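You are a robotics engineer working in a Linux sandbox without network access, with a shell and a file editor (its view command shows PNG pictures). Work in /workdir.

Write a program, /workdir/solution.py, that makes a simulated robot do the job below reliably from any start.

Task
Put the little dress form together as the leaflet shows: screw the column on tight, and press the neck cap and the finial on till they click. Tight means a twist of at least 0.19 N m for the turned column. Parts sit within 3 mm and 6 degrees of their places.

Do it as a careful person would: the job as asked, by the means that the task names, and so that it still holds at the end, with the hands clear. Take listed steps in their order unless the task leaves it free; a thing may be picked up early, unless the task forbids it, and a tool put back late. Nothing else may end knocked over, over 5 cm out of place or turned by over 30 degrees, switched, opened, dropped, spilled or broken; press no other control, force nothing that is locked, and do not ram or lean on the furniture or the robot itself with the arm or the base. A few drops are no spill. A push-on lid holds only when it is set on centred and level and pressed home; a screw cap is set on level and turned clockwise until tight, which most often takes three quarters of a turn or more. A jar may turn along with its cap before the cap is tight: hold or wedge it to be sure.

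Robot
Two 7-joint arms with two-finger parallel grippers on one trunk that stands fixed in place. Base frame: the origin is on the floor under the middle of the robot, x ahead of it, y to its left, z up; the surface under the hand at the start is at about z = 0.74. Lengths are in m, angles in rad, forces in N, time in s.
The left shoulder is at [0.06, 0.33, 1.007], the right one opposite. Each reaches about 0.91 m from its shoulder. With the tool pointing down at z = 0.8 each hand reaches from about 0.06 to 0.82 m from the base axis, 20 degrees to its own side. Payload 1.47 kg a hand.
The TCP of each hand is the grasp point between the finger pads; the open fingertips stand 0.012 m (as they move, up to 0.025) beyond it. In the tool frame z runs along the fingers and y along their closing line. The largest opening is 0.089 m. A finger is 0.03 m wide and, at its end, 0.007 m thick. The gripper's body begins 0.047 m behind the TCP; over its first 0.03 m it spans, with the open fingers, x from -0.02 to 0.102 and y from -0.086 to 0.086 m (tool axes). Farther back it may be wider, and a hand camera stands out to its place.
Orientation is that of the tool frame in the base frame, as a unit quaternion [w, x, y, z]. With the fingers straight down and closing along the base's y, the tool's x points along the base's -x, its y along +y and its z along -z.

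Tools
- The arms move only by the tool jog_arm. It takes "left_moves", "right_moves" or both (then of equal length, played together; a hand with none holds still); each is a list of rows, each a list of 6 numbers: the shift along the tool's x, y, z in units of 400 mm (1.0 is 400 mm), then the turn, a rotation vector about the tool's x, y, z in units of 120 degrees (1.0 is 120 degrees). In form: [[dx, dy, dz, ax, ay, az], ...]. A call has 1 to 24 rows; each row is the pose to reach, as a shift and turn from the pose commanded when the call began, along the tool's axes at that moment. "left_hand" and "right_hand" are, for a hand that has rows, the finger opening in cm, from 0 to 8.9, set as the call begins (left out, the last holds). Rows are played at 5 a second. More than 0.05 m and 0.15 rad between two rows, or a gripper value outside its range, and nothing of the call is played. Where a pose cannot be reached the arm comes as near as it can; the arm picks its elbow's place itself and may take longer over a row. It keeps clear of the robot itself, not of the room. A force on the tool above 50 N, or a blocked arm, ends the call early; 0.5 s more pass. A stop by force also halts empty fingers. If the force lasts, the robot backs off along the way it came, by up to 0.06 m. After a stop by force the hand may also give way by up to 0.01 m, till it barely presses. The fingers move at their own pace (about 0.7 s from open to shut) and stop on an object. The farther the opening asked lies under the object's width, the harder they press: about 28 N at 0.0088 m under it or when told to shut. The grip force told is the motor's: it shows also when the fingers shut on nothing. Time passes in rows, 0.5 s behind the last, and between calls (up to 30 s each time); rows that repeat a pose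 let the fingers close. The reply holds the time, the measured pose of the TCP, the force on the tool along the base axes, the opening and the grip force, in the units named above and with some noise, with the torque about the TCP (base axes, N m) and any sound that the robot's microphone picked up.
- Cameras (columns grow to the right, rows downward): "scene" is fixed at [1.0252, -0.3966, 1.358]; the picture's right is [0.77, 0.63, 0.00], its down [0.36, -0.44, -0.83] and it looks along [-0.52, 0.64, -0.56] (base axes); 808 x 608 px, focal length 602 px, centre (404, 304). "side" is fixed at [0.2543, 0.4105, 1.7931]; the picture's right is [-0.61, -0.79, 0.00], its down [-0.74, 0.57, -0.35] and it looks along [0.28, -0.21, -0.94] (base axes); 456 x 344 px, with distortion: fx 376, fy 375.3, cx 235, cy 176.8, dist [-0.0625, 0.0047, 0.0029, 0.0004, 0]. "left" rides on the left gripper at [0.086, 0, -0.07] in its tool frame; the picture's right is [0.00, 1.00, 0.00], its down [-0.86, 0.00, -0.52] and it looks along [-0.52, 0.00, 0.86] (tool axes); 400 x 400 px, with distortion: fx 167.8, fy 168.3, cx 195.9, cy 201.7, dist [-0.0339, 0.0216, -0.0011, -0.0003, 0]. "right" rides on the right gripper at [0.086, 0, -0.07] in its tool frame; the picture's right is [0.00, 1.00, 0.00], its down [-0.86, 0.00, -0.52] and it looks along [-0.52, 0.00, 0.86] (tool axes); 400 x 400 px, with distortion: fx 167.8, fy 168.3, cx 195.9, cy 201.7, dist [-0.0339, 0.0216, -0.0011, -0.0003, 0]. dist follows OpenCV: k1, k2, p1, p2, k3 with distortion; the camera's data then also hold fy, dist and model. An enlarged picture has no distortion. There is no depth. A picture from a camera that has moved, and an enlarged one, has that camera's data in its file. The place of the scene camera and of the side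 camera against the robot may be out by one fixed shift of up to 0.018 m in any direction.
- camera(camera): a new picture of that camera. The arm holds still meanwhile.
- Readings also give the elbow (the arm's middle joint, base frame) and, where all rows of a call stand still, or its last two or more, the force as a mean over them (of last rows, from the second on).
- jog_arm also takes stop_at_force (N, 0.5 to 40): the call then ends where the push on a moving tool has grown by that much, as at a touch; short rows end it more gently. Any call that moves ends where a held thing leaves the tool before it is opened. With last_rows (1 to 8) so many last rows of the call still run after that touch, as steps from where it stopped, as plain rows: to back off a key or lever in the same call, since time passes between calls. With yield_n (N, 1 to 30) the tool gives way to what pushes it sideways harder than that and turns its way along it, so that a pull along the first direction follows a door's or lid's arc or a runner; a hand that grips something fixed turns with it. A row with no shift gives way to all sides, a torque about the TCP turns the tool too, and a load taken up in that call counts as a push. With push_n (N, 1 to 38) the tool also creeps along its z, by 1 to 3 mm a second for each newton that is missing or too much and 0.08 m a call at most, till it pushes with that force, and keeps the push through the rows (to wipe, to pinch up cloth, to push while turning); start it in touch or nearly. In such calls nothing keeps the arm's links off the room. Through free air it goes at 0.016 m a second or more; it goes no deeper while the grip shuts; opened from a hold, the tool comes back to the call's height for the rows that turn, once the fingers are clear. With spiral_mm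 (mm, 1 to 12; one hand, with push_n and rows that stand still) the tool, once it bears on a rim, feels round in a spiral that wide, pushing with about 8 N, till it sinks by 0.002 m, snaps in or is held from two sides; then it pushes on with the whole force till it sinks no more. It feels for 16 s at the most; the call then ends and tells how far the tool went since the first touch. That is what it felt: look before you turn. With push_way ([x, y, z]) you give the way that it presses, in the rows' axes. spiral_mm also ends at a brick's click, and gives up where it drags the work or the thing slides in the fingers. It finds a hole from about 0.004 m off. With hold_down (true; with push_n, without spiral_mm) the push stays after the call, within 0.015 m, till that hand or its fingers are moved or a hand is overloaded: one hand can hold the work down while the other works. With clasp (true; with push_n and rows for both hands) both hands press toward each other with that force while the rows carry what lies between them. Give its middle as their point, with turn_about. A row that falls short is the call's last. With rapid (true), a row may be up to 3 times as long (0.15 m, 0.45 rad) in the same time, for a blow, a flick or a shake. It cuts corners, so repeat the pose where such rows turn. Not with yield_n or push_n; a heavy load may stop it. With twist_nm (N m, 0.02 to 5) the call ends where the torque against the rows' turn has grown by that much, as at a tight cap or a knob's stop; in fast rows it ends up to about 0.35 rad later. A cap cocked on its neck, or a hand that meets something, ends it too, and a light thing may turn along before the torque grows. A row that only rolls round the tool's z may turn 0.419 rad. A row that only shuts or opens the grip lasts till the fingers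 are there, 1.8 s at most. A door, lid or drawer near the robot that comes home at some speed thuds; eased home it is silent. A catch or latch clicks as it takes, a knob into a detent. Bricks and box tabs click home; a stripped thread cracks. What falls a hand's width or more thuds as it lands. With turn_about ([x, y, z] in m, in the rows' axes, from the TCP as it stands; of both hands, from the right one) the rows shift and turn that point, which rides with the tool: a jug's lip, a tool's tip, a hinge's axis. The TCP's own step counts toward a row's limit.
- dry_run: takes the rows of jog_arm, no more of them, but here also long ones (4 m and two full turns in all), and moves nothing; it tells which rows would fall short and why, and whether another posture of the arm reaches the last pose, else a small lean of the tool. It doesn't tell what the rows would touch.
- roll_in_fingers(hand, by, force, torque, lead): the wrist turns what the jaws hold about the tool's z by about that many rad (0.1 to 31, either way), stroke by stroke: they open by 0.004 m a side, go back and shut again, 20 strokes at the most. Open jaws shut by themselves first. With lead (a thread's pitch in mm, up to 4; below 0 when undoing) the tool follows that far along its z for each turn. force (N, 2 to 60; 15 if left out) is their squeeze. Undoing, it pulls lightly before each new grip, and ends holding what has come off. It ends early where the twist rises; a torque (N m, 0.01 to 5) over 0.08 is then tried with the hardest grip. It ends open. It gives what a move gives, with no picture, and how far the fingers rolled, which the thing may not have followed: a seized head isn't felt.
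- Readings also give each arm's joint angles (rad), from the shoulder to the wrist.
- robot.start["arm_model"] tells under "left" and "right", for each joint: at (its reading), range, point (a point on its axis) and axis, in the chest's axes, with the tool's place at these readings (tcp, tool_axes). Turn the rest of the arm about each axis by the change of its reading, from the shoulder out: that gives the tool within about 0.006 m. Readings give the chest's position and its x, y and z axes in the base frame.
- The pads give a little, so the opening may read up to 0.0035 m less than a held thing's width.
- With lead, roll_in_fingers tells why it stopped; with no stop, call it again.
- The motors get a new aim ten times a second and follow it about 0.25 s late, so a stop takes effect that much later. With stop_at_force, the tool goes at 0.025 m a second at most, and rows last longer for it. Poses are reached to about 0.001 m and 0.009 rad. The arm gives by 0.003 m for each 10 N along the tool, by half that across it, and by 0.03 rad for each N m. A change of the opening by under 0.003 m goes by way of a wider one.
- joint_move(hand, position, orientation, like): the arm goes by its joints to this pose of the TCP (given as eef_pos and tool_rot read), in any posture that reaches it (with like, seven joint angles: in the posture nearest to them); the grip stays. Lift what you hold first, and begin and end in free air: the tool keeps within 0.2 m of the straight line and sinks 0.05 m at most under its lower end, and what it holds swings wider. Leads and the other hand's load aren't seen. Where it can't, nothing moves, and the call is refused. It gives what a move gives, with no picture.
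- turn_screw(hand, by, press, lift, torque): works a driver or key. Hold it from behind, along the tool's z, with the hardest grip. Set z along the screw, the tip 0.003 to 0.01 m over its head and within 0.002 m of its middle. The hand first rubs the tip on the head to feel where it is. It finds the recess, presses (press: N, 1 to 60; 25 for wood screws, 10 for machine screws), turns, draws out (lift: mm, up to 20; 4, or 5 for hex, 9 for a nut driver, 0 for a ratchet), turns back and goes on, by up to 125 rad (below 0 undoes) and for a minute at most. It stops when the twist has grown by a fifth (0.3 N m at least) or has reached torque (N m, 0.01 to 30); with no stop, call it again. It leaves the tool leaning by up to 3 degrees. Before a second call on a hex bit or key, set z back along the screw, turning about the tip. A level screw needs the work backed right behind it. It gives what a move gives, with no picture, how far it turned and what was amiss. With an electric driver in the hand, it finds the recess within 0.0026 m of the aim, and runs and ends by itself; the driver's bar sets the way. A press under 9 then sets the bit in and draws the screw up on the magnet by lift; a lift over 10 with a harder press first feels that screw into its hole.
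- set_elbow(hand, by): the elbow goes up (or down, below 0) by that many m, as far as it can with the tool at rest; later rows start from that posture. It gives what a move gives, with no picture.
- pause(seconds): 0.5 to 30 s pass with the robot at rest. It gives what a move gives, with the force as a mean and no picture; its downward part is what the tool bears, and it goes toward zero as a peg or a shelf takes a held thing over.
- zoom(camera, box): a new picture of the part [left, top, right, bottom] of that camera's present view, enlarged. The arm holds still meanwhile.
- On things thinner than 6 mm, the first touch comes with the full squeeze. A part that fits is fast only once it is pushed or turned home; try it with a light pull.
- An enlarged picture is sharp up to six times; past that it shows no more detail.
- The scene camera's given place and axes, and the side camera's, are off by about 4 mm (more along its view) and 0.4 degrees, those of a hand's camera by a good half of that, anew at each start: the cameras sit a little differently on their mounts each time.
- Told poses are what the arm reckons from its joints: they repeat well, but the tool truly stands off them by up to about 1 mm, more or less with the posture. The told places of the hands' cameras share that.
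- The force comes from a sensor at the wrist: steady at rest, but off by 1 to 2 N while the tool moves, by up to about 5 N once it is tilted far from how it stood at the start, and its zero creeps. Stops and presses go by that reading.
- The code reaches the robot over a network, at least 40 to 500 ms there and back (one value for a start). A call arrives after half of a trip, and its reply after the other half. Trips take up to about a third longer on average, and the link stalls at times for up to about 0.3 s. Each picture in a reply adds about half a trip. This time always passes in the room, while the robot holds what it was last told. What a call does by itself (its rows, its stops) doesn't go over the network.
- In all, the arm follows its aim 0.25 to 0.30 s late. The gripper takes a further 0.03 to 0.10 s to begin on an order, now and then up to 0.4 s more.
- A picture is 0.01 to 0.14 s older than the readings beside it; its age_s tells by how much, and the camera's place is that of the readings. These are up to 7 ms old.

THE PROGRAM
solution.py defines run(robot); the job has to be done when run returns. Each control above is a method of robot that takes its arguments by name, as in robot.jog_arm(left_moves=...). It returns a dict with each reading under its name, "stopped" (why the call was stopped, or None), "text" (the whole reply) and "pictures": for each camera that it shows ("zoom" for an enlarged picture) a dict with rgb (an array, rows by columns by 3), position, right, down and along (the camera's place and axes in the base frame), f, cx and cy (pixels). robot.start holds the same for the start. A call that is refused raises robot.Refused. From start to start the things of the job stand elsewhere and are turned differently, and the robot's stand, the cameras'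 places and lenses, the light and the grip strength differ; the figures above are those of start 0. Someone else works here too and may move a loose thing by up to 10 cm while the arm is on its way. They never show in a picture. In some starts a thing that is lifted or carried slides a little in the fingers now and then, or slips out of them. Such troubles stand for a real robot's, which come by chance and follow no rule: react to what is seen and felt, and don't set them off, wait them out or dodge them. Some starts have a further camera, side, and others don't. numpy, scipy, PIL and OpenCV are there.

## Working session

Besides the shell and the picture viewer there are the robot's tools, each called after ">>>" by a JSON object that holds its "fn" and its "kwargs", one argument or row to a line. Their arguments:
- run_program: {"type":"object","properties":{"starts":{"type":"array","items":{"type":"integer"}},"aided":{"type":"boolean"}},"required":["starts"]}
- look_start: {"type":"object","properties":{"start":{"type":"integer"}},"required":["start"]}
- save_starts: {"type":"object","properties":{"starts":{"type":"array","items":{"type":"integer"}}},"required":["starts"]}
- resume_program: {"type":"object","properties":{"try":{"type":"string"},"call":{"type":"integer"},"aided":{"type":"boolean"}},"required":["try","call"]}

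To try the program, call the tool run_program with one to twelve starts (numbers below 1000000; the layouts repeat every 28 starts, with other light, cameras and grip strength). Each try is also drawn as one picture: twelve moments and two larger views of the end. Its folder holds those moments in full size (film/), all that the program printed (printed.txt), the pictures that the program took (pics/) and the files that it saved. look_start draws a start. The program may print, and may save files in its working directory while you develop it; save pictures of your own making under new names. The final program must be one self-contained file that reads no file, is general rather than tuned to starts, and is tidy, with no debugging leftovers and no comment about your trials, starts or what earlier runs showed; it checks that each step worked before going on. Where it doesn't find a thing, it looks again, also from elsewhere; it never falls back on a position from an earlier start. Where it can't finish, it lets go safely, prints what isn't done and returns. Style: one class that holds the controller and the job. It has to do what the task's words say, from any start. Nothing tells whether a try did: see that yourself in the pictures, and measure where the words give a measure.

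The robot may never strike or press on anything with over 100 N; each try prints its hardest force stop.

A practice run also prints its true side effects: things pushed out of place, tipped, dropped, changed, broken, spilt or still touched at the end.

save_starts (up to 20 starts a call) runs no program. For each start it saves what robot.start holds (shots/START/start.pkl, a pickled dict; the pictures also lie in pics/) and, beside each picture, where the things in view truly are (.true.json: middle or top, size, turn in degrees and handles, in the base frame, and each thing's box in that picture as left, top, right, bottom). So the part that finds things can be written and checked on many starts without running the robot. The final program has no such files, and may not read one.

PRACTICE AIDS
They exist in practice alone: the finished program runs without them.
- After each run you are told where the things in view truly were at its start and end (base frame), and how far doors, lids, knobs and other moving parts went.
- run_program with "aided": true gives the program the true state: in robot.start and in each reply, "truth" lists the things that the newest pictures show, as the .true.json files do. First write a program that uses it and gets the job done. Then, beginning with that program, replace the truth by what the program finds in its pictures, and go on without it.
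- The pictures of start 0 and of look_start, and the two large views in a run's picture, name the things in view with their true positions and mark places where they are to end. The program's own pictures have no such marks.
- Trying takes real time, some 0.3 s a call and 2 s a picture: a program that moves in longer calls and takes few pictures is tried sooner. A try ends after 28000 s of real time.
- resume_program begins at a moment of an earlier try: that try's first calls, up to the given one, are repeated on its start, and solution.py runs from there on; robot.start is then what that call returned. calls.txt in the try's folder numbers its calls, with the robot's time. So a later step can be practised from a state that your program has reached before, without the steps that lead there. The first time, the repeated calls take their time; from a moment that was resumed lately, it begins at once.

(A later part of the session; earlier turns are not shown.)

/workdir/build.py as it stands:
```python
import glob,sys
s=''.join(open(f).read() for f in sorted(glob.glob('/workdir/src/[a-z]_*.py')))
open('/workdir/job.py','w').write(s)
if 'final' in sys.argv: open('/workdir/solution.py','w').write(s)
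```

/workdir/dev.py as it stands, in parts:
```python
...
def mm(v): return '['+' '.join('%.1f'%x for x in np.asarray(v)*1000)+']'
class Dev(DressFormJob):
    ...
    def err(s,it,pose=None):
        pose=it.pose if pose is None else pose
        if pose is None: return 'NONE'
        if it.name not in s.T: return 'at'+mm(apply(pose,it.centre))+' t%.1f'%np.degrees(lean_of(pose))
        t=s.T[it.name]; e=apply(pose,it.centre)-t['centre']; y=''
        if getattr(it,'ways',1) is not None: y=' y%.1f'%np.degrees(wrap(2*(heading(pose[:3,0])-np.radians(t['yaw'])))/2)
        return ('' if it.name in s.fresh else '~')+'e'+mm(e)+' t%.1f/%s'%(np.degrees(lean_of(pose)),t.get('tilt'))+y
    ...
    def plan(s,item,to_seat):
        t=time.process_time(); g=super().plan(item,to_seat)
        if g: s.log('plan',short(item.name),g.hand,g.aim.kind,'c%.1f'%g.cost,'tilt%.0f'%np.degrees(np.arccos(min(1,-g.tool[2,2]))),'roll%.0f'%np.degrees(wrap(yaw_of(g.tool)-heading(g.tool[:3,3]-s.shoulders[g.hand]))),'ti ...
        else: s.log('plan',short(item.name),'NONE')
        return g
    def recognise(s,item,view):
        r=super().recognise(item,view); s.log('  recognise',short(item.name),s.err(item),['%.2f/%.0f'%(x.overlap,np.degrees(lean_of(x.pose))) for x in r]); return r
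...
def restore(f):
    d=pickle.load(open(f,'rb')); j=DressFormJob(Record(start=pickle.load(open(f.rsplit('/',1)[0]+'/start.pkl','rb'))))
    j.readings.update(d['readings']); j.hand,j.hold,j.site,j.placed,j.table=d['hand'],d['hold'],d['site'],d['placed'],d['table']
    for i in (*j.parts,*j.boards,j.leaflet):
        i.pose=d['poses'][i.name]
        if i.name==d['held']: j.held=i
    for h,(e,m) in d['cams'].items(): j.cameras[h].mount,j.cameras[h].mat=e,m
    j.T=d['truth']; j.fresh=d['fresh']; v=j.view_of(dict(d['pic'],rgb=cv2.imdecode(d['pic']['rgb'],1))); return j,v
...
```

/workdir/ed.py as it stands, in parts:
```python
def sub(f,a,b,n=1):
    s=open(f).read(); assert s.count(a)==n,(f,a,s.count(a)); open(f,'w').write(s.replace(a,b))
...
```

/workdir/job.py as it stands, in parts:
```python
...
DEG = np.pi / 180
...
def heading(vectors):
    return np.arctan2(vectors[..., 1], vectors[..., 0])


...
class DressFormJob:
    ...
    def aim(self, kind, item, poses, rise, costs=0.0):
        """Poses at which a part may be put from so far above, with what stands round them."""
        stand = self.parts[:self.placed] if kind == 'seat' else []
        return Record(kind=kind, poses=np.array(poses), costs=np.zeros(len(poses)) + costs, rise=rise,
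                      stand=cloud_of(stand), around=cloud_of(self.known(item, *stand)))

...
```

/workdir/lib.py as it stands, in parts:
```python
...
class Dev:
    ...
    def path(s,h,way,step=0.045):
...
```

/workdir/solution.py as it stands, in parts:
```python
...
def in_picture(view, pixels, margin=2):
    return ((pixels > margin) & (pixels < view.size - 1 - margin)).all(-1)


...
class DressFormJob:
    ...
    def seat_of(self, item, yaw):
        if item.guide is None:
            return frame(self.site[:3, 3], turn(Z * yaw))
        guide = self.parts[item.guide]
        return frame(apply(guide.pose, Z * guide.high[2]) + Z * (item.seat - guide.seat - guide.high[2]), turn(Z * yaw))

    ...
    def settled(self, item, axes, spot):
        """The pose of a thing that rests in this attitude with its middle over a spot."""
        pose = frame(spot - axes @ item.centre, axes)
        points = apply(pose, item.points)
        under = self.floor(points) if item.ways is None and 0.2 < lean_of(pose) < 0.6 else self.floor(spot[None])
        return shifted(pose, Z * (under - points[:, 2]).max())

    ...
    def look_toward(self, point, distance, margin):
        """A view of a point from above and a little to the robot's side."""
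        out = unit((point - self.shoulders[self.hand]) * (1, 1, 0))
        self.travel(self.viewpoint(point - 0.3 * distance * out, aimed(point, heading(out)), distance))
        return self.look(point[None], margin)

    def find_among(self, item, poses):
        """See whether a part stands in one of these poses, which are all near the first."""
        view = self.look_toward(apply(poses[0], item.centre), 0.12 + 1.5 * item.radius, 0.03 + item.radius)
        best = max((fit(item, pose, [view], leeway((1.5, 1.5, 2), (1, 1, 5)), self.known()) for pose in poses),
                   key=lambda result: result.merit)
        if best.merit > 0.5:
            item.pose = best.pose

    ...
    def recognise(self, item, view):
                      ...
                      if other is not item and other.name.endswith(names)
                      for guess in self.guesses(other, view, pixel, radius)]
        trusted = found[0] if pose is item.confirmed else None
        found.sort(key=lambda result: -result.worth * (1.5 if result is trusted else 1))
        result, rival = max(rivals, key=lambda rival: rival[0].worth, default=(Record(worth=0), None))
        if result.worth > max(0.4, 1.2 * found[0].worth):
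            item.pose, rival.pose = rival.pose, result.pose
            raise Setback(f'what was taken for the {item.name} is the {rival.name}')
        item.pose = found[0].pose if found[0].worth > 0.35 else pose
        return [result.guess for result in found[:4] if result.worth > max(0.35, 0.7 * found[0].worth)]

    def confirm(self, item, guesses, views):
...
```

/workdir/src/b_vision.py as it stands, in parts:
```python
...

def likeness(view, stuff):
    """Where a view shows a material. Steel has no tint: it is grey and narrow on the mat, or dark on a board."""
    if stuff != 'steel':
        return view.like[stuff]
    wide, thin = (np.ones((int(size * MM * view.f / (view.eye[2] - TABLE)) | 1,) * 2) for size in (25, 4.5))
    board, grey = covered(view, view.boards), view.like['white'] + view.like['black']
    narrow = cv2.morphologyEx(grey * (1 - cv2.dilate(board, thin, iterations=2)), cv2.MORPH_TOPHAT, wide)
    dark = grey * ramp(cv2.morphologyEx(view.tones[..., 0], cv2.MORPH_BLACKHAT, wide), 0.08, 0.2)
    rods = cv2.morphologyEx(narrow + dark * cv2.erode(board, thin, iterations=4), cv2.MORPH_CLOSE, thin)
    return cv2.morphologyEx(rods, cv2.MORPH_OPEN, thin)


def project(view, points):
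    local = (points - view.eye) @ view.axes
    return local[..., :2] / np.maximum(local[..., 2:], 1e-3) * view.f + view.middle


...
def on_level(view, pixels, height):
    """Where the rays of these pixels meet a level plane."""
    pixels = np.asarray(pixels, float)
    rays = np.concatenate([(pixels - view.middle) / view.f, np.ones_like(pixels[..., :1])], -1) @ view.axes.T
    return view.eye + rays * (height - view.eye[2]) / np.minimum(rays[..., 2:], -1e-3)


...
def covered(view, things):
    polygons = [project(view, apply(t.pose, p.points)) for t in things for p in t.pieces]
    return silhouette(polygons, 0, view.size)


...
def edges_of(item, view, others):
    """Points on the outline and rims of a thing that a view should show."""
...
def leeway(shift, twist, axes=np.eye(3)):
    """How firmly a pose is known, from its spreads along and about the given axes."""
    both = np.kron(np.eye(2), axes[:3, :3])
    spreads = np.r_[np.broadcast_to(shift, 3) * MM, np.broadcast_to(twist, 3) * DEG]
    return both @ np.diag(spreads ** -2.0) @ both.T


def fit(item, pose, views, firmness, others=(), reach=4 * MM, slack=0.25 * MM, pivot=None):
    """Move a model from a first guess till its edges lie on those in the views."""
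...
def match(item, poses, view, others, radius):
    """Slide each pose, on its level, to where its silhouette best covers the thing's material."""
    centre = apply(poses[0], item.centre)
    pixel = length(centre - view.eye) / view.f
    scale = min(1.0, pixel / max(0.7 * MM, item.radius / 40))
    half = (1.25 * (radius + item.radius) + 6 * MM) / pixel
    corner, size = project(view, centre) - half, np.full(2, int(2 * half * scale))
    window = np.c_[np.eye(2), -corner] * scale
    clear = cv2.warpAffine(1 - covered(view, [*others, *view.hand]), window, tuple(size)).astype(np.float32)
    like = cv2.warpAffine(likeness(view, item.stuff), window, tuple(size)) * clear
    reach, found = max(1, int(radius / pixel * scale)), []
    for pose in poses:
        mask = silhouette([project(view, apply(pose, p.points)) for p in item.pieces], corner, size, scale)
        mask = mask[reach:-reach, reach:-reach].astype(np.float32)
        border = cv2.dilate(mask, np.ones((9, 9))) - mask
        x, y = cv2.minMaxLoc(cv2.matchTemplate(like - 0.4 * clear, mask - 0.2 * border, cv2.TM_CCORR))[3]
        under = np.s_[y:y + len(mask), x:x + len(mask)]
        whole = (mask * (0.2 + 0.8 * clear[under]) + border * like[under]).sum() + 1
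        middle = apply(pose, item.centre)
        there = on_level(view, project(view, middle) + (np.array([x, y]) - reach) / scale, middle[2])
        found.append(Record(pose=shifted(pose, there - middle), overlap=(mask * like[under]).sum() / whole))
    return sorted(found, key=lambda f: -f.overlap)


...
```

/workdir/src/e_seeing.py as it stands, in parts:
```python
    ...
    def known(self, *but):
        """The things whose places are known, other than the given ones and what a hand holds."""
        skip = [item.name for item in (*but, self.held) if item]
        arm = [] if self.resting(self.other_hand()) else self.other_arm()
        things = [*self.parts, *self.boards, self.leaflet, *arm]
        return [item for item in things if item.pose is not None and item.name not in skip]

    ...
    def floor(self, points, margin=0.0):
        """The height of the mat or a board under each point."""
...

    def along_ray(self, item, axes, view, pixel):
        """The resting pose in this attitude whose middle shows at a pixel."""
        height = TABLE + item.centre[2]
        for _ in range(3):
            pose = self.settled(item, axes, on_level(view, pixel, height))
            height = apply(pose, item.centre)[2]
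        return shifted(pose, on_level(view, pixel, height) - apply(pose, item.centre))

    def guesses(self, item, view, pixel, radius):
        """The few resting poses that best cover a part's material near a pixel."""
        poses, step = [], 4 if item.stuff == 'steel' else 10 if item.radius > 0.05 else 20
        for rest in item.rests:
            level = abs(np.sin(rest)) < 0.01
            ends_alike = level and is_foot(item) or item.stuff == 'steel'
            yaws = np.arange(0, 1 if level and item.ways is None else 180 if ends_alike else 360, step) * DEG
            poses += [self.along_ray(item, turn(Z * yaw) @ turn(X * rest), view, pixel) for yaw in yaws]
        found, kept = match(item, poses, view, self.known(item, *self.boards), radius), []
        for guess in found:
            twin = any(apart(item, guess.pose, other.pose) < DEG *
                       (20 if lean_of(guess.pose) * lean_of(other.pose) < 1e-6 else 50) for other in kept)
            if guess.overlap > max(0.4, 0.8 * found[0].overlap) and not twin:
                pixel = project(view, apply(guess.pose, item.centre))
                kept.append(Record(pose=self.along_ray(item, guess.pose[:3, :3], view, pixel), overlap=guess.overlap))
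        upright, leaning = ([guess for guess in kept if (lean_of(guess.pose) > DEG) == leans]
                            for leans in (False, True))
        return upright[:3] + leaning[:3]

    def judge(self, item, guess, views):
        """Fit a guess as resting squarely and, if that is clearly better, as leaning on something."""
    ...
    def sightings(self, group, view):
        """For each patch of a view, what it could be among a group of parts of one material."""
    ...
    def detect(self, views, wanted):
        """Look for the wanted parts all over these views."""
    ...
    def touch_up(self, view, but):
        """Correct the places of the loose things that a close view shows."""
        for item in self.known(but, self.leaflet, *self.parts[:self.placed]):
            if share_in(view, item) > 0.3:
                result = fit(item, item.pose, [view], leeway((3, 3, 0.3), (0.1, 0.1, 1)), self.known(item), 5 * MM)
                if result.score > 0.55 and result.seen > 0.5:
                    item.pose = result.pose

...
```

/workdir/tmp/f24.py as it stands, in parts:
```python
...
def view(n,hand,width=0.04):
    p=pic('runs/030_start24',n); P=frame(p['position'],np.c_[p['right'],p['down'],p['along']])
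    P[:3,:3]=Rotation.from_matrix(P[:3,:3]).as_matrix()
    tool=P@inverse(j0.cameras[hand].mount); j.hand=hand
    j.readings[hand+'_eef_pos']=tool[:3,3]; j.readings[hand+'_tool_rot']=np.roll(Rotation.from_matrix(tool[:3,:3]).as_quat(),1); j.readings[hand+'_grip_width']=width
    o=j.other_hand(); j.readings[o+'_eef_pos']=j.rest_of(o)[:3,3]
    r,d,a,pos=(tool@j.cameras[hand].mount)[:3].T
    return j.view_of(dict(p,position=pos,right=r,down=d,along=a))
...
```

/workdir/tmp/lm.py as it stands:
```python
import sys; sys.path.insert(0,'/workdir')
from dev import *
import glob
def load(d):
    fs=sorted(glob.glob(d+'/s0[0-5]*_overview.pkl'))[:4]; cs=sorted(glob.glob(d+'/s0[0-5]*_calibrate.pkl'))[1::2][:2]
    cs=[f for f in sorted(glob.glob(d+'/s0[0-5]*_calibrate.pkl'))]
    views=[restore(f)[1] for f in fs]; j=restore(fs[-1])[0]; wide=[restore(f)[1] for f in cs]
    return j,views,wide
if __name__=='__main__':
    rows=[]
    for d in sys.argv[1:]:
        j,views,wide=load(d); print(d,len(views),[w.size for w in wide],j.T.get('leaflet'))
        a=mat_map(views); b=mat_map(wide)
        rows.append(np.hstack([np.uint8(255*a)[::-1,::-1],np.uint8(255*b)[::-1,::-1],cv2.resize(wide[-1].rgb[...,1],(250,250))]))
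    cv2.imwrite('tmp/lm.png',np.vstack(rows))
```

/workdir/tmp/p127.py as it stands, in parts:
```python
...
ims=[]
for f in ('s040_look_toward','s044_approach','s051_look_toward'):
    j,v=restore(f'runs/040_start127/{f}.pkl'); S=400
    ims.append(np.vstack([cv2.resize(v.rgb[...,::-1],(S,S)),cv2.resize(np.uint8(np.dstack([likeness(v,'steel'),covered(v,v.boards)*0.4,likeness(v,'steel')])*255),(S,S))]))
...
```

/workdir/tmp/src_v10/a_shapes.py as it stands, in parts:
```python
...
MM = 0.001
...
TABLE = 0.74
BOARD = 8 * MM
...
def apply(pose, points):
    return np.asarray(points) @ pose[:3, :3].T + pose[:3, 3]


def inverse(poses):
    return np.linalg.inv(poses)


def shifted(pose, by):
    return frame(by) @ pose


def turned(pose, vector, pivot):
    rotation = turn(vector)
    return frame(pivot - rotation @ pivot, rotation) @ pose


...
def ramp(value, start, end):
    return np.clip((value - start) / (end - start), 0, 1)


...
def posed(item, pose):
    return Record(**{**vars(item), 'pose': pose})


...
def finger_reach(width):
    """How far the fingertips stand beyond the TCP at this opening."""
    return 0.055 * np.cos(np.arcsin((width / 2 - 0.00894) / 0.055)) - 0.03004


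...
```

View /workdir/tmp/a.png

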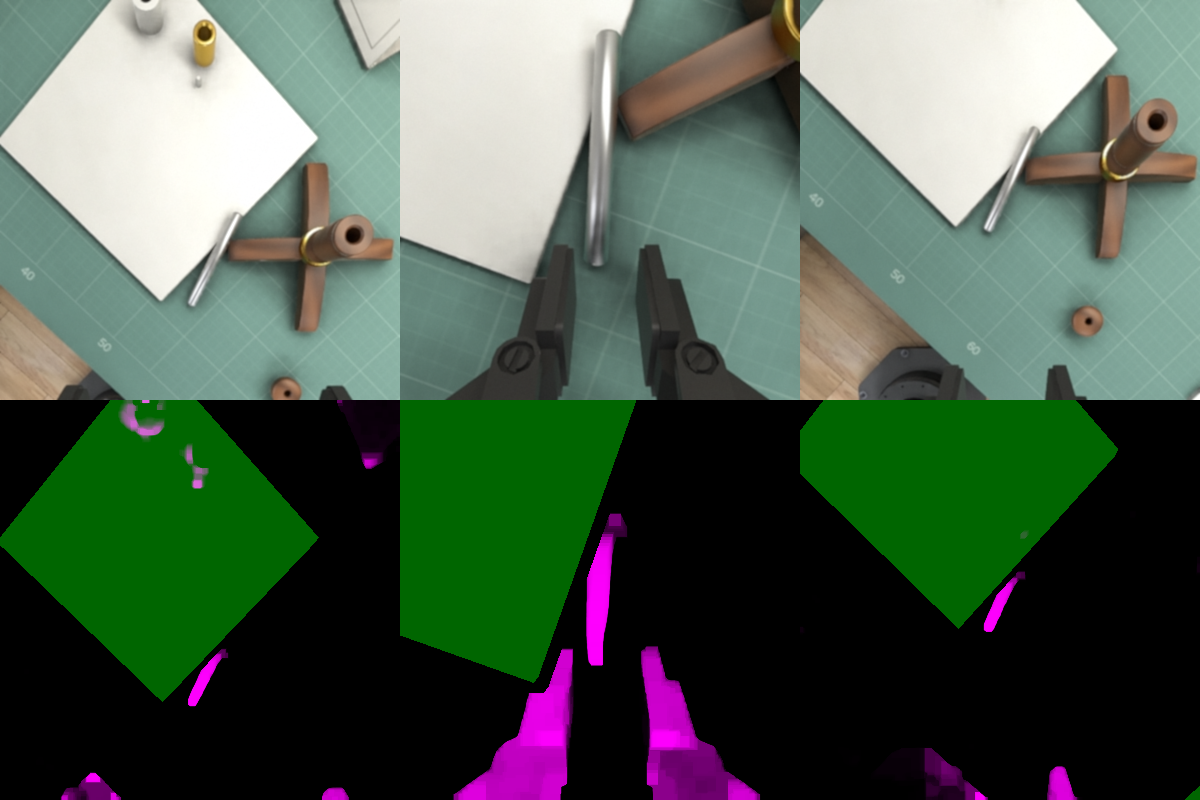

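```bash
cd /workdir && export OMP_NUM_THREADS=1 OPENBLAS_NUM_THREADS=1 && cp -r src tmp/src_v10b && cat ed.py && cat > tmp/e54.py <<'EOF'
import sys; sys.path.insert(0,'/workdir')
from ed import *
sub(B,'''def likeness(view, stuff):''','''def brush(view, size):
    """A square of pixels that is so many mm wide on the table."""
    return np.ones((int(size * MM * view.f / (view.eye[2] - TABLE)) | 1,) * 2)


def verges(view):
    """The strips along the boards' edges, in which steel cannot be told."""
    board, thin = covered(view, view.boards), brush(view, 4.5)
    return cv2.dilate(board, thin, iterations=2) - cv2.erode(board, thin, iterations=4)


def likeness(view, stuff):''')
sub(B,'''    wide, thin = (np.ones((int(size * MM * view.f / (view.eye[2] - TABLE)) | 1,) * 2) for size in (25, 4.5))
    board, grey = covered(view, view.boards), view.like['white'] + view.like['black']
    narrow = cv2.morphologyEx(grey * (1 - cv2.dilate(board, thin, iterations=2)), cv2.MORPH_TOPHAT, wide)
    dark = grey * ramp(cv2.morphologyEx(view.tones[..., 0], cv2.MORPH_BLACKHAT, wide), 0.08, 0.2)
    rods = cv2.morphologyEx(narrow + dark * cv2.erode(board, thin, iterations=4), cv2.MORPH_CLOSE, thin)
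    return cv2.morphologyEx(rods, cv2.MORPH_OPEN, thin)
''','''    wide, thin, board = brush(view, 25), brush(view, 4.5), covered(view, view.boards)
    grey = (view.like['white'] + view.like['black']) * (1 - verges(view))
    narrow = cv2.morphologyEx(grey * (1 - board), cv2.MORPH_TOPHAT, wide)
    dark = grey * board * ramp(cv2.morphologyEx(view.tones[..., 0], cv2.MORPH_BLACKHAT, wide), 0.08, 0.2)
    return cv2.morphologyEx(cv2.morphologyEx(narrow + dark, cv2.MORPH_CLOSE, thin), cv2.MORPH_OPEN, thin)
''')
sub(B,'''    clear = cv2.warpAffine(1 - covered(view, [*others, *view.hand]), window, tuple(size)).astype(np.float32)
''','''    blind = covered(view, [*others, *view.hand]) | (verges(view) if item.stuff == 'steel' else 0)
    clear = cv2.warpAffine(1 - blind, window, tuple(size)).astype(np.float32)
''')
sub(E,'''    def along_ray(self, item, axes, view, pixel):
''','''    def propped(self, rod, pose, view):
        """Raise one end of a lying rod, as the view sees it, if that end reaches over a board."""
        middle, along, half = apply(pose, rod.centre), pose[:3, 2], rod.centre[2]
        steps = np.linspace(-half, half, 47)
        over = steps[self.floor(middle + steps[:, None] * along, -2 * MM) > self.floor(middle[None])]
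        if not len(over):
            return pose
        slope = BOARD / (over[abs(over).argmin()] + np.copysign(half, over[0]))
        raised = on_level(view, project(view, middle), middle[2] + half * abs(slope))
        return shifted(turned(pose, np.cross(along, Z) * slope, middle), raised - middle)

    def along_ray(self, item, axes, view, pixel):
''')
sub(E,'''                pixel = project(view, apply(guess.pose, item.centre))
                kept.append(Record(pose=self.along_ray(item, guess.pose[:3, :3], view, pixel), overlap=guess.overlap))
''','''                pose = self.along_ray(item, guess.pose[:3, :3], view, project(view, apply(guess.pose, item.centre)))
                pose = self.propped(item, pose, view) if item.stuff == 'steel' else pose
                kept.append(Record(pose=pose, overlap=guess.overlap))
''')
EOF
python tmp/e54.py && python build.py && cat > tmp/q127.py <<'EOF'
import sys; sys.path.insert(0,'/workdir')
from dev import *
ims=[]
def draw(v,it,pose,im,col):
    e=edges_of(posed(it,pose),v,[])
    if e:
        for p in project(v,e.spots): cv2.circle(im,tuple(int(x) for x in p),1,col,-1)
for f in ('s040_look_toward','s044_approach','s051_look_toward'):
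    j,v=restore(f'runs/040_start127/{f}.pkl'); it=j.parts[4]
    if 'approach' in f:
        it.pose=last
        g=j.recognise(it,v); print('recognise',j.err(it),[round(x.overlap,2) for x in g])
        for x in g:
            r=j.judge(it,x,[v]); print('   ',j.err(it,r.pose),'sc %.2f merit %.2f worth %.2f'%(r.score,r.merit,r.worth))
        j.touch_up(v,but=it)
        p=j.plan(it,True); print('plan',p and (p.hand,p.aim.kind,p.cost,mm(apply(inverse(p.hold),Z*finger_reach(it.width)))))
    else:
        it.pose=None
        for patch in j.sightings([it],v):
            for _,r in patch: print('   ',j.err(it,r.pose),'ov %.2f sc %.2f merit %.2f worth %.2f'%(r.guess.overlap,r.score,r.merit,r.worth))
        j.detect([v],[it]); print(f,j.err(it)); last=it.pose
        p=j.plan(it,True); print('plan',p and (p.hand,p.aim.kind,p.cost,mm(apply(inverse(p.hold),Z*finger_reach(it.width)))))
    im=v.rgb[...,::-1].copy()
    if it.pose is not None: draw(v,it,it.pose,im,(0,0,255))
    ims.append(cv2.resize(im,(500,500)))
cv2.imwrite('tmp/a.png',np.hstack(ims))
EOF
python tmp/q127.py; sed -n 225,232p src/a_shapes.py
```

```text
def sub(f,a,b,n=1):
    s=open(f).read(); assert s.count(a)==n,(f,a,s.count(a)); open(f,'w').write(s.replace(a,b))
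def between(f,a,b,new):
    s=open(f).read(); i=s.index(a); k=s.index(b,i) if b else len(s); open(f,'w').write(s[:i]+new+s[k:])
A,B,C,D,E,F=['/workdir/src/'+n for n in('a_shapes.py','b_vision.py','c_moving.py','d_planning.py','e_seeing.py','f_job.py')]
    e[1.3 0.3 -0.5] t84.3/96 ov 0.71 sc 0.63 merit 0.66 worth 0.49
s040_look_toward e[1.3 0.3 -0.5] t84.3/96
plan ('right', 'seat', np.float64(7.851059298732288), '[-6.4 0.0 76.1]')
recognise e[1.3 0.3 -0.5] t84.3/96 []
plan ('right', 'seat', np.float64(7.851059298732288), '[-6.4 0.0 76.1]')
    e[-3.3 -1.0 -0.5] t84.3/96 ov 0.66 sc 0.59 merit 0.64 worth 0.46
s051_look_toward e[-3.3 -1.0 -0.5] t84.3/96
plan ('right', 'seat', np.float64(7.6526596343076685), '[-7.3 0.0 69.1]')
             32, [grip(0.5, 8.5)], (0, 25, 90), seat=23, mouth=41.5, guide=0, either_end=True),
        part('turned column', column, [rim(12.9, 51.8), rim(13.2, 0.2), rim(3.3, 0)] + hole(5.2, 6.5, 52, -1),
             26.5, [grip(20, 42)], (0, 90, 180), seat=32, mouth=41.5, guide=0, joint='thread'),
        part('steel pole', [lathe('steel', (4.1, 0), (4.95, 0.85), (4.95, 91.15), (4.1, 92))],
             [rim(4.1, 92), rim(4.1, 0)],
             10, [grip(62, 90), grip(42, 70)], (90,), seat=60, mouth=84, guide=3, either_end=True),
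        part('brass sleeve', [lathe('brass', (8.4, 0), (8.9, 0.5), (8.9, 21.5), (8.4, 22))],
             [rim(8.85, 21.8), rim(8.85, 0.2)] + hole(5.4, 6.5, 22, -1) + hole(5.4, 6.5, 0, 1),
```

```bash
cd /workdir && export OMP_NUM_THREADS=1 OPENBLAS_NUM_THREADS=1 && cat > tmp/q127b.py <<'EOF'
import sys; sys.path.insert(0,'/workdir')
from dev import *
def draw(v,it,pose,im,col):
    e=edges_of(posed(it,pose),v,[])
    if e:
        for p in project(v,e.spots): cv2.circle(im,tuple(int(x) for x in p),1,col,-1)
j,v=restore(f'runs/040_start127/s040_look_toward.pkl'); it=j.parts[4]; j.detect([v],[it]); last=it.pose
j,v=restore(f'runs/040_start127/s044_approach.pkl'); it=j.parts[4]; it.pose=None
pixel=project(v,apply(last,it.centre)); radius=max(12*MM,0.3*it.radius)
gs=match(it,[last],v,j.known(*j.boards),radius)+j.guesses(it,v,pixel,radius)
im=v.rgb[...,::-1].copy()
for g,c in zip(gs,((0,0,255),(255,0,0),(0,255,0),(0,255,255))):
    r=j.judge(it,g,[v]); print(j.err(it,g.pose),'->',j.err(it,r.pose),'ov %.2f sc %.2f merit %.2f worth %.2f seen %.2f'%(g.overlap,r.score,r.merit,r.worth,r.seen)); draw(v,it,r.pose,im,c)
r=j.judge(it,Record(pose=last,overlap=0.7),[v]); print(j.err(it,r.pose),r.score,r.merit,r.worth)
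cv2.imwrite('tmp/a.png',np.hstack([cv2.resize(im,(600,600)),cv2.resize(np.uint8(np.dstack([likeness(v,'steel'),verges(v)*0.4,likeness(v,'steel')])*255),(600,600))]))
EOF
python tmp/q127b.py
```

```text
e[1.3 0.3 -0.5] t84.3/96 -> e[0.5 0.7 -0.6] t84.3/96 ov 0.57 sc 0.39 merit 0.41 worth 0.27 seen 1.00
e[0.3 -0.1 -0.4] t84.3/96 -> e[0.5 0.7 -0.6] t84.3/96 ov 0.62 sc 0.36 merit 0.38 worth 0.26 seen 1.00
e[0.5 0.7 -0.6] t84.3/96 0.3884925558766964 0.4098774672093586 0.30177672148016943
```

View /workdir/tmp/a.png

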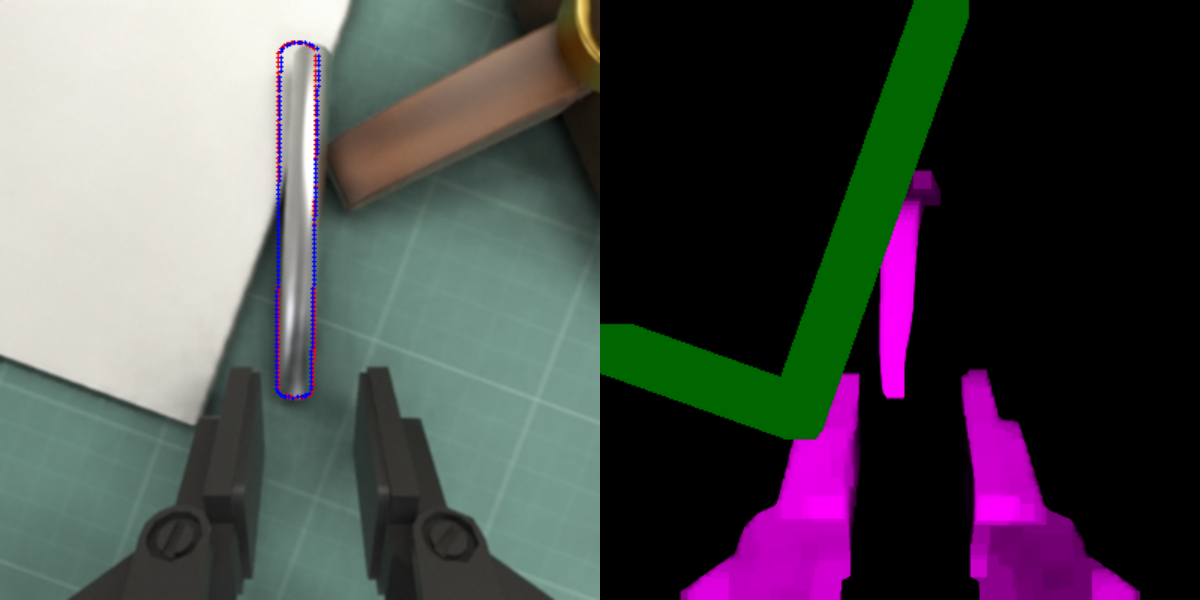

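```bash
cd /workdir && export OMP_NUM_THREADS=1 OPENBLAS_NUM_THREADS=1 && cat >> tmp/q127b.py <<'EOF'
print()
g=gs[1]
for dy in (-3,-2,-1,0,1,2,3):
  for reach in (3.9,2,1.2):
    p=turned(g.pose,Z*dy*DEG,apply(g.pose,it.centre))
    r=fit(it,p,[v],leeway((5,5,.7),(.2,.2,10)),j.known(it),reach*MM)
    print(dy,reach,j.err(it,r.pose),'yaw %.1f'%np.degrees(heading(r.pose[:3,2])),'sc %.2f merit %.2f'%(r.score,r.merit))
EOF
python tmp/q127b.py
```

```text
e[1.3 0.3 -0.5] t84.3/96 -> e[0.5 0.7 -0.6] t84.3/96 ov 0.57 sc 0.39 merit 0.41 worth 0.27 seen 1.00
e[0.3 -0.1 -0.4] t84.3/96 -> e[0.5 0.7 -0.6] t84.3/96 ov 0.62 sc 0.36 merit 0.38 worth 0.26 seen 1.00
e[0.5 0.7 -0.6] t84.3/96 0.3884925558766964 0.4098774672093586 0.30177672148016943

-3 3.9 e[0.5 0.7 -0.6] t84.3/96 yaw 18.7 sc 0.36 merit 0.38
-3 2 e[0.6 -0.3 -0.4] t84.3/96 yaw 15.1 sc 0.42 merit 0.44
-3 1.2 e[0.6 -0.3 -0.4] t84.3/96 yaw 15.1 sc 0.42 merit 0.44
-2 3.9 e[0.5 0.7 -0.7] t84.3/96 yaw 18.8 sc 0.37 merit 0.39
-2 2 e[0.7 -0.4 -0.5] t84.3/96 yaw 15.3 sc 0.42 merit 0.44
-2 1.2 e[0.6 -0.3 -0.4] t84.3/96 yaw 15.1 sc 0.42 merit 0.44
-1 3.9 e[0.5 0.7 -0.7] t84.3/96 yaw 18.8 sc 0.37 merit 0.39
-1 2 e[0.5 0.8 -0.6] t84.3/96 yaw 18.9 sc 0.38 merit 0.41
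-1 1.2 e[0.9 -0.7 -0.7] t84.3/96 yaw 16.5 sc 0.41 merit 0.44
0 3.9 e[0.5 0.7 -0.7] t84.3/96 yaw 18.8 sc 0.36 merit 0.38
0 2 e[0.5 0.8 -0.6] t84.3/96 yaw 18.8 sc 0.38 merit 0.40
0 1.2 e[0.7 0.1 -0.6] t84.3/96 yaw 17.6 sc 0.34 merit 0.36
1 3.9 e[0.5 0.6 -0.6] t84.3/96 yaw 18.5 sc 0.35 merit 0.37
1 2 e[0.5 0.7 -0.7] t84.3/96 yaw 19.5 sc 0.39 merit 0.41
1 1.2 e[0.5 0.8 -0.7] t84.3/96 yaw 19.4 sc 0.39 merit 0.41
2 3.9 e[0.5 0.7 -0.7] t84.3/96 yaw 19.4 sc 0.39 merit 0.41
2 2 e[0.6 0.4 -0.7] t84.3/96 yaw 20.3 sc 0.37 merit 0.39
2 1.2 e[0.5 0.0 -0.6] t84.3/96 yaw 21.0 sc 0.39 merit 0.41
3 3.9 e[0.5 0.7 -0.7] t84.3/96 yaw 19.7 sc 0.39 merit 0.41
3 2 e[0.5 -0.0 -0.6] t84.3/96 yaw 21.0 sc 0.39 merit 0.41
3 1.2 e[0.5 -0.0 -0.6] t84.3/96 yaw 21.1 sc 0.39 merit 0.41
```

```bash
cd /workdir && export OMP_NUM_THREADS=1 OPENBLAS_NUM_THREADS=1 && cat > tmp/e55.py <<'EOF'
import sys; sys.path.insert(0,'/workdir')
from ed import *
sub(E,'''        item.pose = found[0].pose if found[0].worth > 0.35 else pose
        return [result.guess for result in found[:4] if result.worth > max(0.35, 0.7 * found[0].worth)]
''','''        least = 0.23 if item.stuff == 'steel' else 0.35   # steel mirrors what is round it, which blurs its outline
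        item.pose = found[0].pose if found[0].worth > least else pose
        return [result.guess for result in found[:4] if result.worth > max(least, 0.7 * found[0].worth)]
''')
EOF
python tmp/e55.py && python build.py && cat runs/040_start127/solution.py; grep -n "found\|search" runs/02[4-6]*/log.txt | grep -i -A1 "pole" | head -30; grep -l "find_among" -r runs/*/ --include=*.pkl | head -0; ls runs/*/ | grep -c look_toward
```

```text
import sys; sys.path.insert(0,'/workdir')
from dev import *
class Short(Dev):
    def advance(s):
        if s.placed>=5 or len(s.notes)>=2: raise KeyboardInterrupt
        super().advance()
def run(robot):
    j=rebuilt(robot,127,(0.641,0.099),45,4,Short); j.tight=True
    j.parts[4].pose=frame((0.60,0.2,0.8)); j.lose(j.parts[4])
    try: j.assemble()
    except KeyboardInterrupt: pass
    print(j.placed,j.notes,j.T['steel pole'])
runs/024_start12/log.txt:126:295 t615 search steel pole
runs/024_start12/log.txt:127:298 t618   found e[-5.0 2.4 0.1] t90.0/90
--
runs/025_start38/log.txt:139:321 t602 search steel pole
runs/025_start38/log.txt:140:324 t605   found e[0.4 -0.5 0.4] t0.2/0
--
runs/025_start6/log.txt:137:324 t622 search steel pole
runs/025_start6/log.txt:138:327 t625   found e[-0.4 0.7 -0.6] t0.0/0
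--
runs/025_start7/log.txt:143:336 t633 search steel pole
runs/025_start7/log.txt:144:339 t636   found e[0.2 0.1 -1.2] t0.1/0
--
runs/026_start0/log.txt:123:288 t507 search steel pole
runs/026_start0/log.txt:134:366 t598   found NONE
runs/026_start0/log.txt:136:366 t598 SETBACK the steel pole is nowhere to be seen ['assemble', 'advance', 'search']
runs/026_start0/log.txt:137:370 t627 search steel pole
runs/026_start0/log.txt:148:445 t714   found NONE
runs/026_start0/log.txt:150:445 t714 SETBACK the steel pole is nowhere to be seen ['assemble', 'advance', 'search']
runs/026_start0/log.txt:151:449 t745 search steel pole
runs/026_start0/log.txt:162:524 t831   found NONE
runs/026_start0/log.txt:164:524 t831 SETBACK the steel pole is nowhere to be seen ['assemble', 'advance', 'search']
runs/026_start0/log.txt:165:528 t855 search steel pole
runs/026_start0/log.txt:176:603 t941   found NONE
runs/026_start0/log.txt:178:603 t941 SETBACK the steel pole is nowhere to be seen ['assemble', 'advance', 'search']
runs/026_start0/log.txt:179:607 t971 search steel pole
runs/026_start0/log.txt:190:682 t1055   found NONE
runs/026_start0/log.txt:192:682 t1055 SETBACK the steel pole is nowhere to be seen ['assemble', 'advance', 'search']
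runs/026_start0/log.txt:193:686 t1086 search steel pole
runs/026_start0/log.txt:204:761 t1170   found NONE
runs/026_start0/log.txt:206:761 t1170 SETBACK the steel pole is nowhere to be seen ['assemble', 'advance', 'search']
54
```

```bash
cd /workdir && export OMP_NUM_THREADS=1 OPENBLAS_NUM_THREADS=1 && cp runs/040_start127/solution.py solution.py && cat > tmp/among.py <<'EOF'
import sys,glob; sys.path.insert(0,'/workdir')
from dev import *
fs=sorted(glob.glob('runs/02[3-9]*/s*look_toward.pkl')+glob.glob('runs/02[3-9]*/s*find_among.pkl')+glob.glob('runs/0[34]*/s*look_toward.pkl'))
for f in fs:
    try: j,v=restore(f)
    except Exception as e: print(f,'ERR',e); continue
    it=j.parts[4]
    if it.pose is not None or j.placed!=4 or it.name not in j.T: continue
    t=j.T[it.name]; c=np.array(t['centre'])
    if not in_picture(v,project(v,c)): continue
    spot=c
    poses=[j.settled(it,np.eye(3),spot+MM*np.r_[xy,0]) for xy in product((0,-7,7,-14,14),repeat=2)]
    if abs(c[2]-0.846)<0.01: poses=[j.seat_of(it,0)]
    best=max((fit(it,p,[v],leeway((1.5,1.5,2),(1,1,5)),j.known()) for p in poses),key=lambda r:r.merit)
    print(f,'tilt',t.get('tilt'),'z %.3f'%c[2],'upright merit %.2f seen %.2f'%(best.merit,best.seen),j.err(it,best.pose),end=' | ')
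    j.detect([v],[it]); print('detect',j.err(it))
EOF
timeout 500 python tmp/among.py
```

```text
runs/024_start12/s298_look_toward.pkl tilt 90 z 0.753 upright merit 0.38 seen 1.00 e[-0.4 -7.4 41.0] t0.2/90 | detect e[-5.0 2.4 0.1] t90.0/90
runs/025_start38/s324_look_toward.pkl tilt 0 z 0.846 upright merit 0.84 seen 0.52 e[0.4 -0.5 0.4] t0.2/0 | detect NONE
runs/025_start6/s327_look_toward.pkl tilt 0 z 0.846 upright merit 0.85 seen 0.54 e[-0.4 0.7 -0.6] t0.0/0 | detect NONE
runs/025_start7/s339_look_toward.pkl tilt 0 z 0.794 upright merit 0.85 seen 0.55 e[0.1 0.0 -0.0] t0.0/0 | detect NONE
runs/026_start0/s291_look_toward.pkl tilt 0 z 0.786 upright merit 0.57 seen 1.00 e[6.9 -1.3 0.2] t0.2/0 | detect NONE
runs/026_start38/s308_look_toward.pkl tilt 99 z 0.752 upright merit 0.39 seen 0.90 e[6.5 -0.3 33.9] t0.1/99 | detect e[2.0 -0.9 -0.7] t82.1/99
runs/026_start38/s337_look_toward.pkl tilt 90 z 0.753 upright merit 0.29 seen 1.00 e[-6.8 -6.6 41.1] t0.1/90 | detect NONE
runs/026_start38/s422_look_toward.pkl tilt 90 z 0.745 upright merit 0.39 seen 1.00 e[6.1 7.6 40.4] t0.3/90 | detect e[1.6 -1.5 -0.0] t90.0/90
runs/040_start127/s040_look_toward.pkl tilt 96 z 0.750 upright merit 0.61 seen 0.96 e[14.9 5.3 35.8] t0.2/96 | detect e[1.3 0.3 -0.5] t84.3/96
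runs/040_start127/s051_look_toward.pkl tilt 96 z 0.750 upright merit 0.39 seen 1.00 e[1.3 -9.0 36.1] t0.5/96 | detect e[-3.3 -1.0 -0.5] t84.3/96
runs/040_start127/s054_look_toward.pkl tilt 96 z 0.750 upright merit 0.34 seen 1.00 e[6.0 -7.8 34.9] t1.0/96 | detect e[1.4 -0.1 -0.5] t84.3/96
```

>>> {"fn": "resume_program", "kwargs": {
  "try": "037_start127",
  "call": 322,
  "aided": true
}}

```text
start 127: the program ran to its end; ended at 733 s after 75 calls; force stops 0; side effects: none; picture: runs/041_start127/film.png
truly, at the start (base frame, m): studded foot middle [0.626, 0.073, 0.761], turned 1.0 degrees; cross foot middle [0.666, 0.424, 0.756], turned -108.0 degrees; brass rosette middle [0.596, -0.063, 0.744], turned 129.0 degrees; steel pole middle [0.672, 0.331, 0.794], turned -90.0 degrees; brass sleeve middle [0.685, 0.281, 0.759], turned 102.0 degrees; linen torso middle [0.481, -0.152, 0.815], turned 54.0 degrees; turned column middle [0.558, 0.442, 0.766], turned -35.0 degrees; neck cap middle [0.533, 0.019, 0.75], turned -34.0 degrees; brass finial middle [0.748, -0.014, 0.755], turned 29.0 degrees; stand parts board middle [0.61, 0.265, 0.755], turned -90.0 degrees; torso board middle [0.62, -0.205, 0.75], turned -90.0 degrees
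truly, at the end (base frame, m): studded foot middle [0.64, 0.099, 0.761], turned 45.0 degrees; cross foot middle [0.64, 0.099, 0.751], turned 135.0 degrees; brass rosette middle [0.641, 0.099, 0.767], turned 149.0 degrees; steel pole middle [0.64, 0.099, 0.846], turned -145.0 degrees; brass sleeve middle [0.685, 0.281, 0.759], turned 102.0 degrees; linen torso middle [0.532, 0.465, 0.815], turned 120.0 degrees; turned column middle [0.64, 0.099, 0.798], turned -80.0 degrees; neck cap middle [0.533, 0.019, 0.75], turned -34.0 degrees; brass finial middle [0.748, -0.014, 0.755], turned 29.0 degrees; stand parts board middle [0.61, 0.265, 0.755], turned -90.0 degrees; torso board middle [0.62, -0.205, 0.75], turned -90.0 degrees; leaflet middle [0.928, 0.352, 0.873], turned -106.0 degrees; yellow t-shirt middle [1.033, -0.075, 0.774], its own corners (two of the hem, then the upper outer ends) [[0.937, -0.107, 0.743], [1.029, -0.111, 0.741], [1.102, -0.147, 0.744], [0.999, 0.02, 0.741]], the middle of its top edge [1.128, -0.035, 0.751], 23% lying open
5 [] {'name': 'steel pole', 'centre': [0.64, 0.099, 0.846], 'size': [0.01, 0.01, 0.092], 'yaw': -145.0, 'tilt': 0, 'foot_top_z': [0.8, 0.892]}
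```

```bash
cd /workdir && export OMP_NUM_THREADS=1 OPENBLAS_NUM_THREADS=1 && python build.py final && cp solution.py tmp/final_v11.py && cp -r src tmp/src_v11 && nproc && cat tmp/redo.py && ls -d runs/*/ | tail -50 | tr '\n' ' '
```

```text
1
import sys; sys.path.insert(0,'/workdir'); sys.path.insert(0,'/workdir/tmp')
from lm import *
import job as J
fp=J.find_patch; sc=[]
def spy(*a,**k): r=fp(*a,**k); sc.append(round(r.score,2)); return r
J.find_patch=spy
for d in sys.argv[1:]:
    try: j,views,wide=load(d)
    except Exception as e: print(d,e); continue
    T={}
    for f in sorted(glob.glob(d+'/s0[0-5]*.pkl')):
        if 'overview' in f or 'calib' in f: T.update(pickle.load(open(f,'rb'))['truth'])
    j.T=T; j.fresh=set(T); sc.clear()
    for i in (*j.parts,*j.boards,j.leaflet): i.pose=None
    j.find_fixtures(views,wide); j.detect(views,[i for i in j.parts if i.stuff!='steel'])
    print(d[5:],'edge%.2f'%j.table[0,0],len(views),sc,'leaf',j.leaflet.pose[:2,3].round(3),round(np.degrees(heading(j.leaflet.pose[:3,0]))),j.err(j.leaflet) if 'leaflet' in T else '',
      [short(i.name)+' '+j.err(i) for i in (*j.parts,*j.boards) if i.pose is None or (i.name in T and length((middle_of(i)-T[i.name]['centre'])[:2])>0.008)],flush=True)
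runs/027_start19/ runs/028_start14/ runs/028_start17/ runs/028_start18/ runs/028_start19/ runs/028_start46/ runs/028_start47/ runs/029_start14/ runs/029_start17/ runs/029_start18/ runs/029_start19/ runs/030_start20/ runs/030_start21/ runs/030_start22/ runs/030_start23/ runs/030_start24/ runs/030_start25/ runs/030_start26/ runs/030_start27/ runs/031_start24/ runs/032_start24/ runs/033_start24/ runs/034_start112/ runs/034_start113/ runs/034_start114/ runs/034_start115/ runs/034_start116/ runs/034_start117/ runs/034_start118/ runs/034_start119/ runs/034_start120/ runs/034_start121/ runs/034_start122/ runs/034_start123/ runs/036_start112/ runs/037_start124/ runs/037_start125/ runs/037_start126/ runs/037_start127/ runs/037_start128/ runs/037_start129/ runs/037_start130/ runs/037_start131/ runs/037_start132/ runs/037_start133/ runs/037_start134/ runs/037_start135/ runs/038_start132/ runs/040_start127/ runs/041_start127/ 
```

```bash
cd /workdir && export OMP_NUM_THREADS=1 OPENBLAS_NUM_THREADS=1 && for d in runs/*/; do n=$(ls $d | grep -c overview); c=$(ls $d | grep -c calibrate); [ $c -ge 2 ] && echo -n "$(basename $d) "; done; echo; time timeout 560 python tmp/redo.py runs/029_start14 runs/029_start17 runs/029_start18 runs/029_start19 runs/038_start132 runs/028_start46 runs/028_start47 runs/025_start38 runs/025_start6 runs/025_start7 runs/026_start0 runs/024_start12
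```

```text
013_start11 013_start3 016_start11 016_start30 016_start5 018_start0 018_start11 018_start3 018_start34 019_start0 019_start11 019_start3 019_start34 021_start0 021_start11 021_start3 021_start34 022_start0 022_start10 022_start34 022_start8 023_start0 023_start10 023_start13 023_start2 023_start7 023_start9 024_start1 024_start10 024_start12 024_start34 024_start4 024_start8 025_start13 025_start38 025_start5 025_start6 025_start7 025_start9 026_start0 026_start38 026_start5 026_start9 028_start14 028_start17 028_start18 028_start19 028_start46 028_start47 029_start14 029_start17 029_start18 029_start19 031_start24 036_start112 038_start132 040_start127 041_start127 
029_start14 edge0.46 4 [0.9, 0.94, 0.91] leaf [0.945 0.416] -90  []
029_start17 edge0.41 4 [0.9, 0.93, 0.92] leaf [0.899 0.317] -86 e[2.3 1.4 -0.3] t0.0/0 y0.3 []
029_start18 edge0.51 4 [0.89, 0.9, 0.91] leaf [0.992 0.344] -80  []
029_start19 edge0.46 4 [0.92, 0.94, 0.91] leaf [0.972 0.39 ] -92  []
038_start132 edge0.41 3 [0.91, 0.99, 0.89] leaf [0.922 0.26 ] -104 e[2.6 -0.2 -0.1] t0.0/0 y-0.4 []
028_start46 edge0.51 4 [0.9, 0.88, 0.92] leaf [0.994 0.345] -80  []
028_start47 edge0.46 4 [0.92, 0.95, 0.91] leaf [0.97  0.386] -92  []
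025_start38 edge0.41 3 [0.91, 0.92, 0.95] leaf [0.923 0.192] -101 e[2.0 -1.5 0.2] t0.0/0 y0.6 []
025_start6 edge0.41 3 [0.91, 0.98, 0.89] leaf [0.878 0.196] -80 e[1.6 0.3 -0.4] t0.0/0 y0.0 []
025_start7 edge0.41 4 [0.9, 0.93, 0.94] leaf [0.929 0.374] -98  []
026_start0 edge0.36 3 [0.9, 0.92, 0.83] leaf [0.822 0.339] -78 e[-4.0 0.6 -0.8] t0.0/0 y0.1 []
024_start12 edge0.46 4 [0.92, 0.99, 0.75] leaf [0.952 0.3  ] -82  []
real	3m46.713s
user	3m45.964s
sys	0m0.821s
```

```bash
cd /workdir && cmp solution.py tmp/final_v11.py && wc -l solution.py && awk 'length>120' solution.py | wc -l && python -m pyflakes solution.py
```

```text
2237 solution.py
0
python3.13: No module named pyflakes
```

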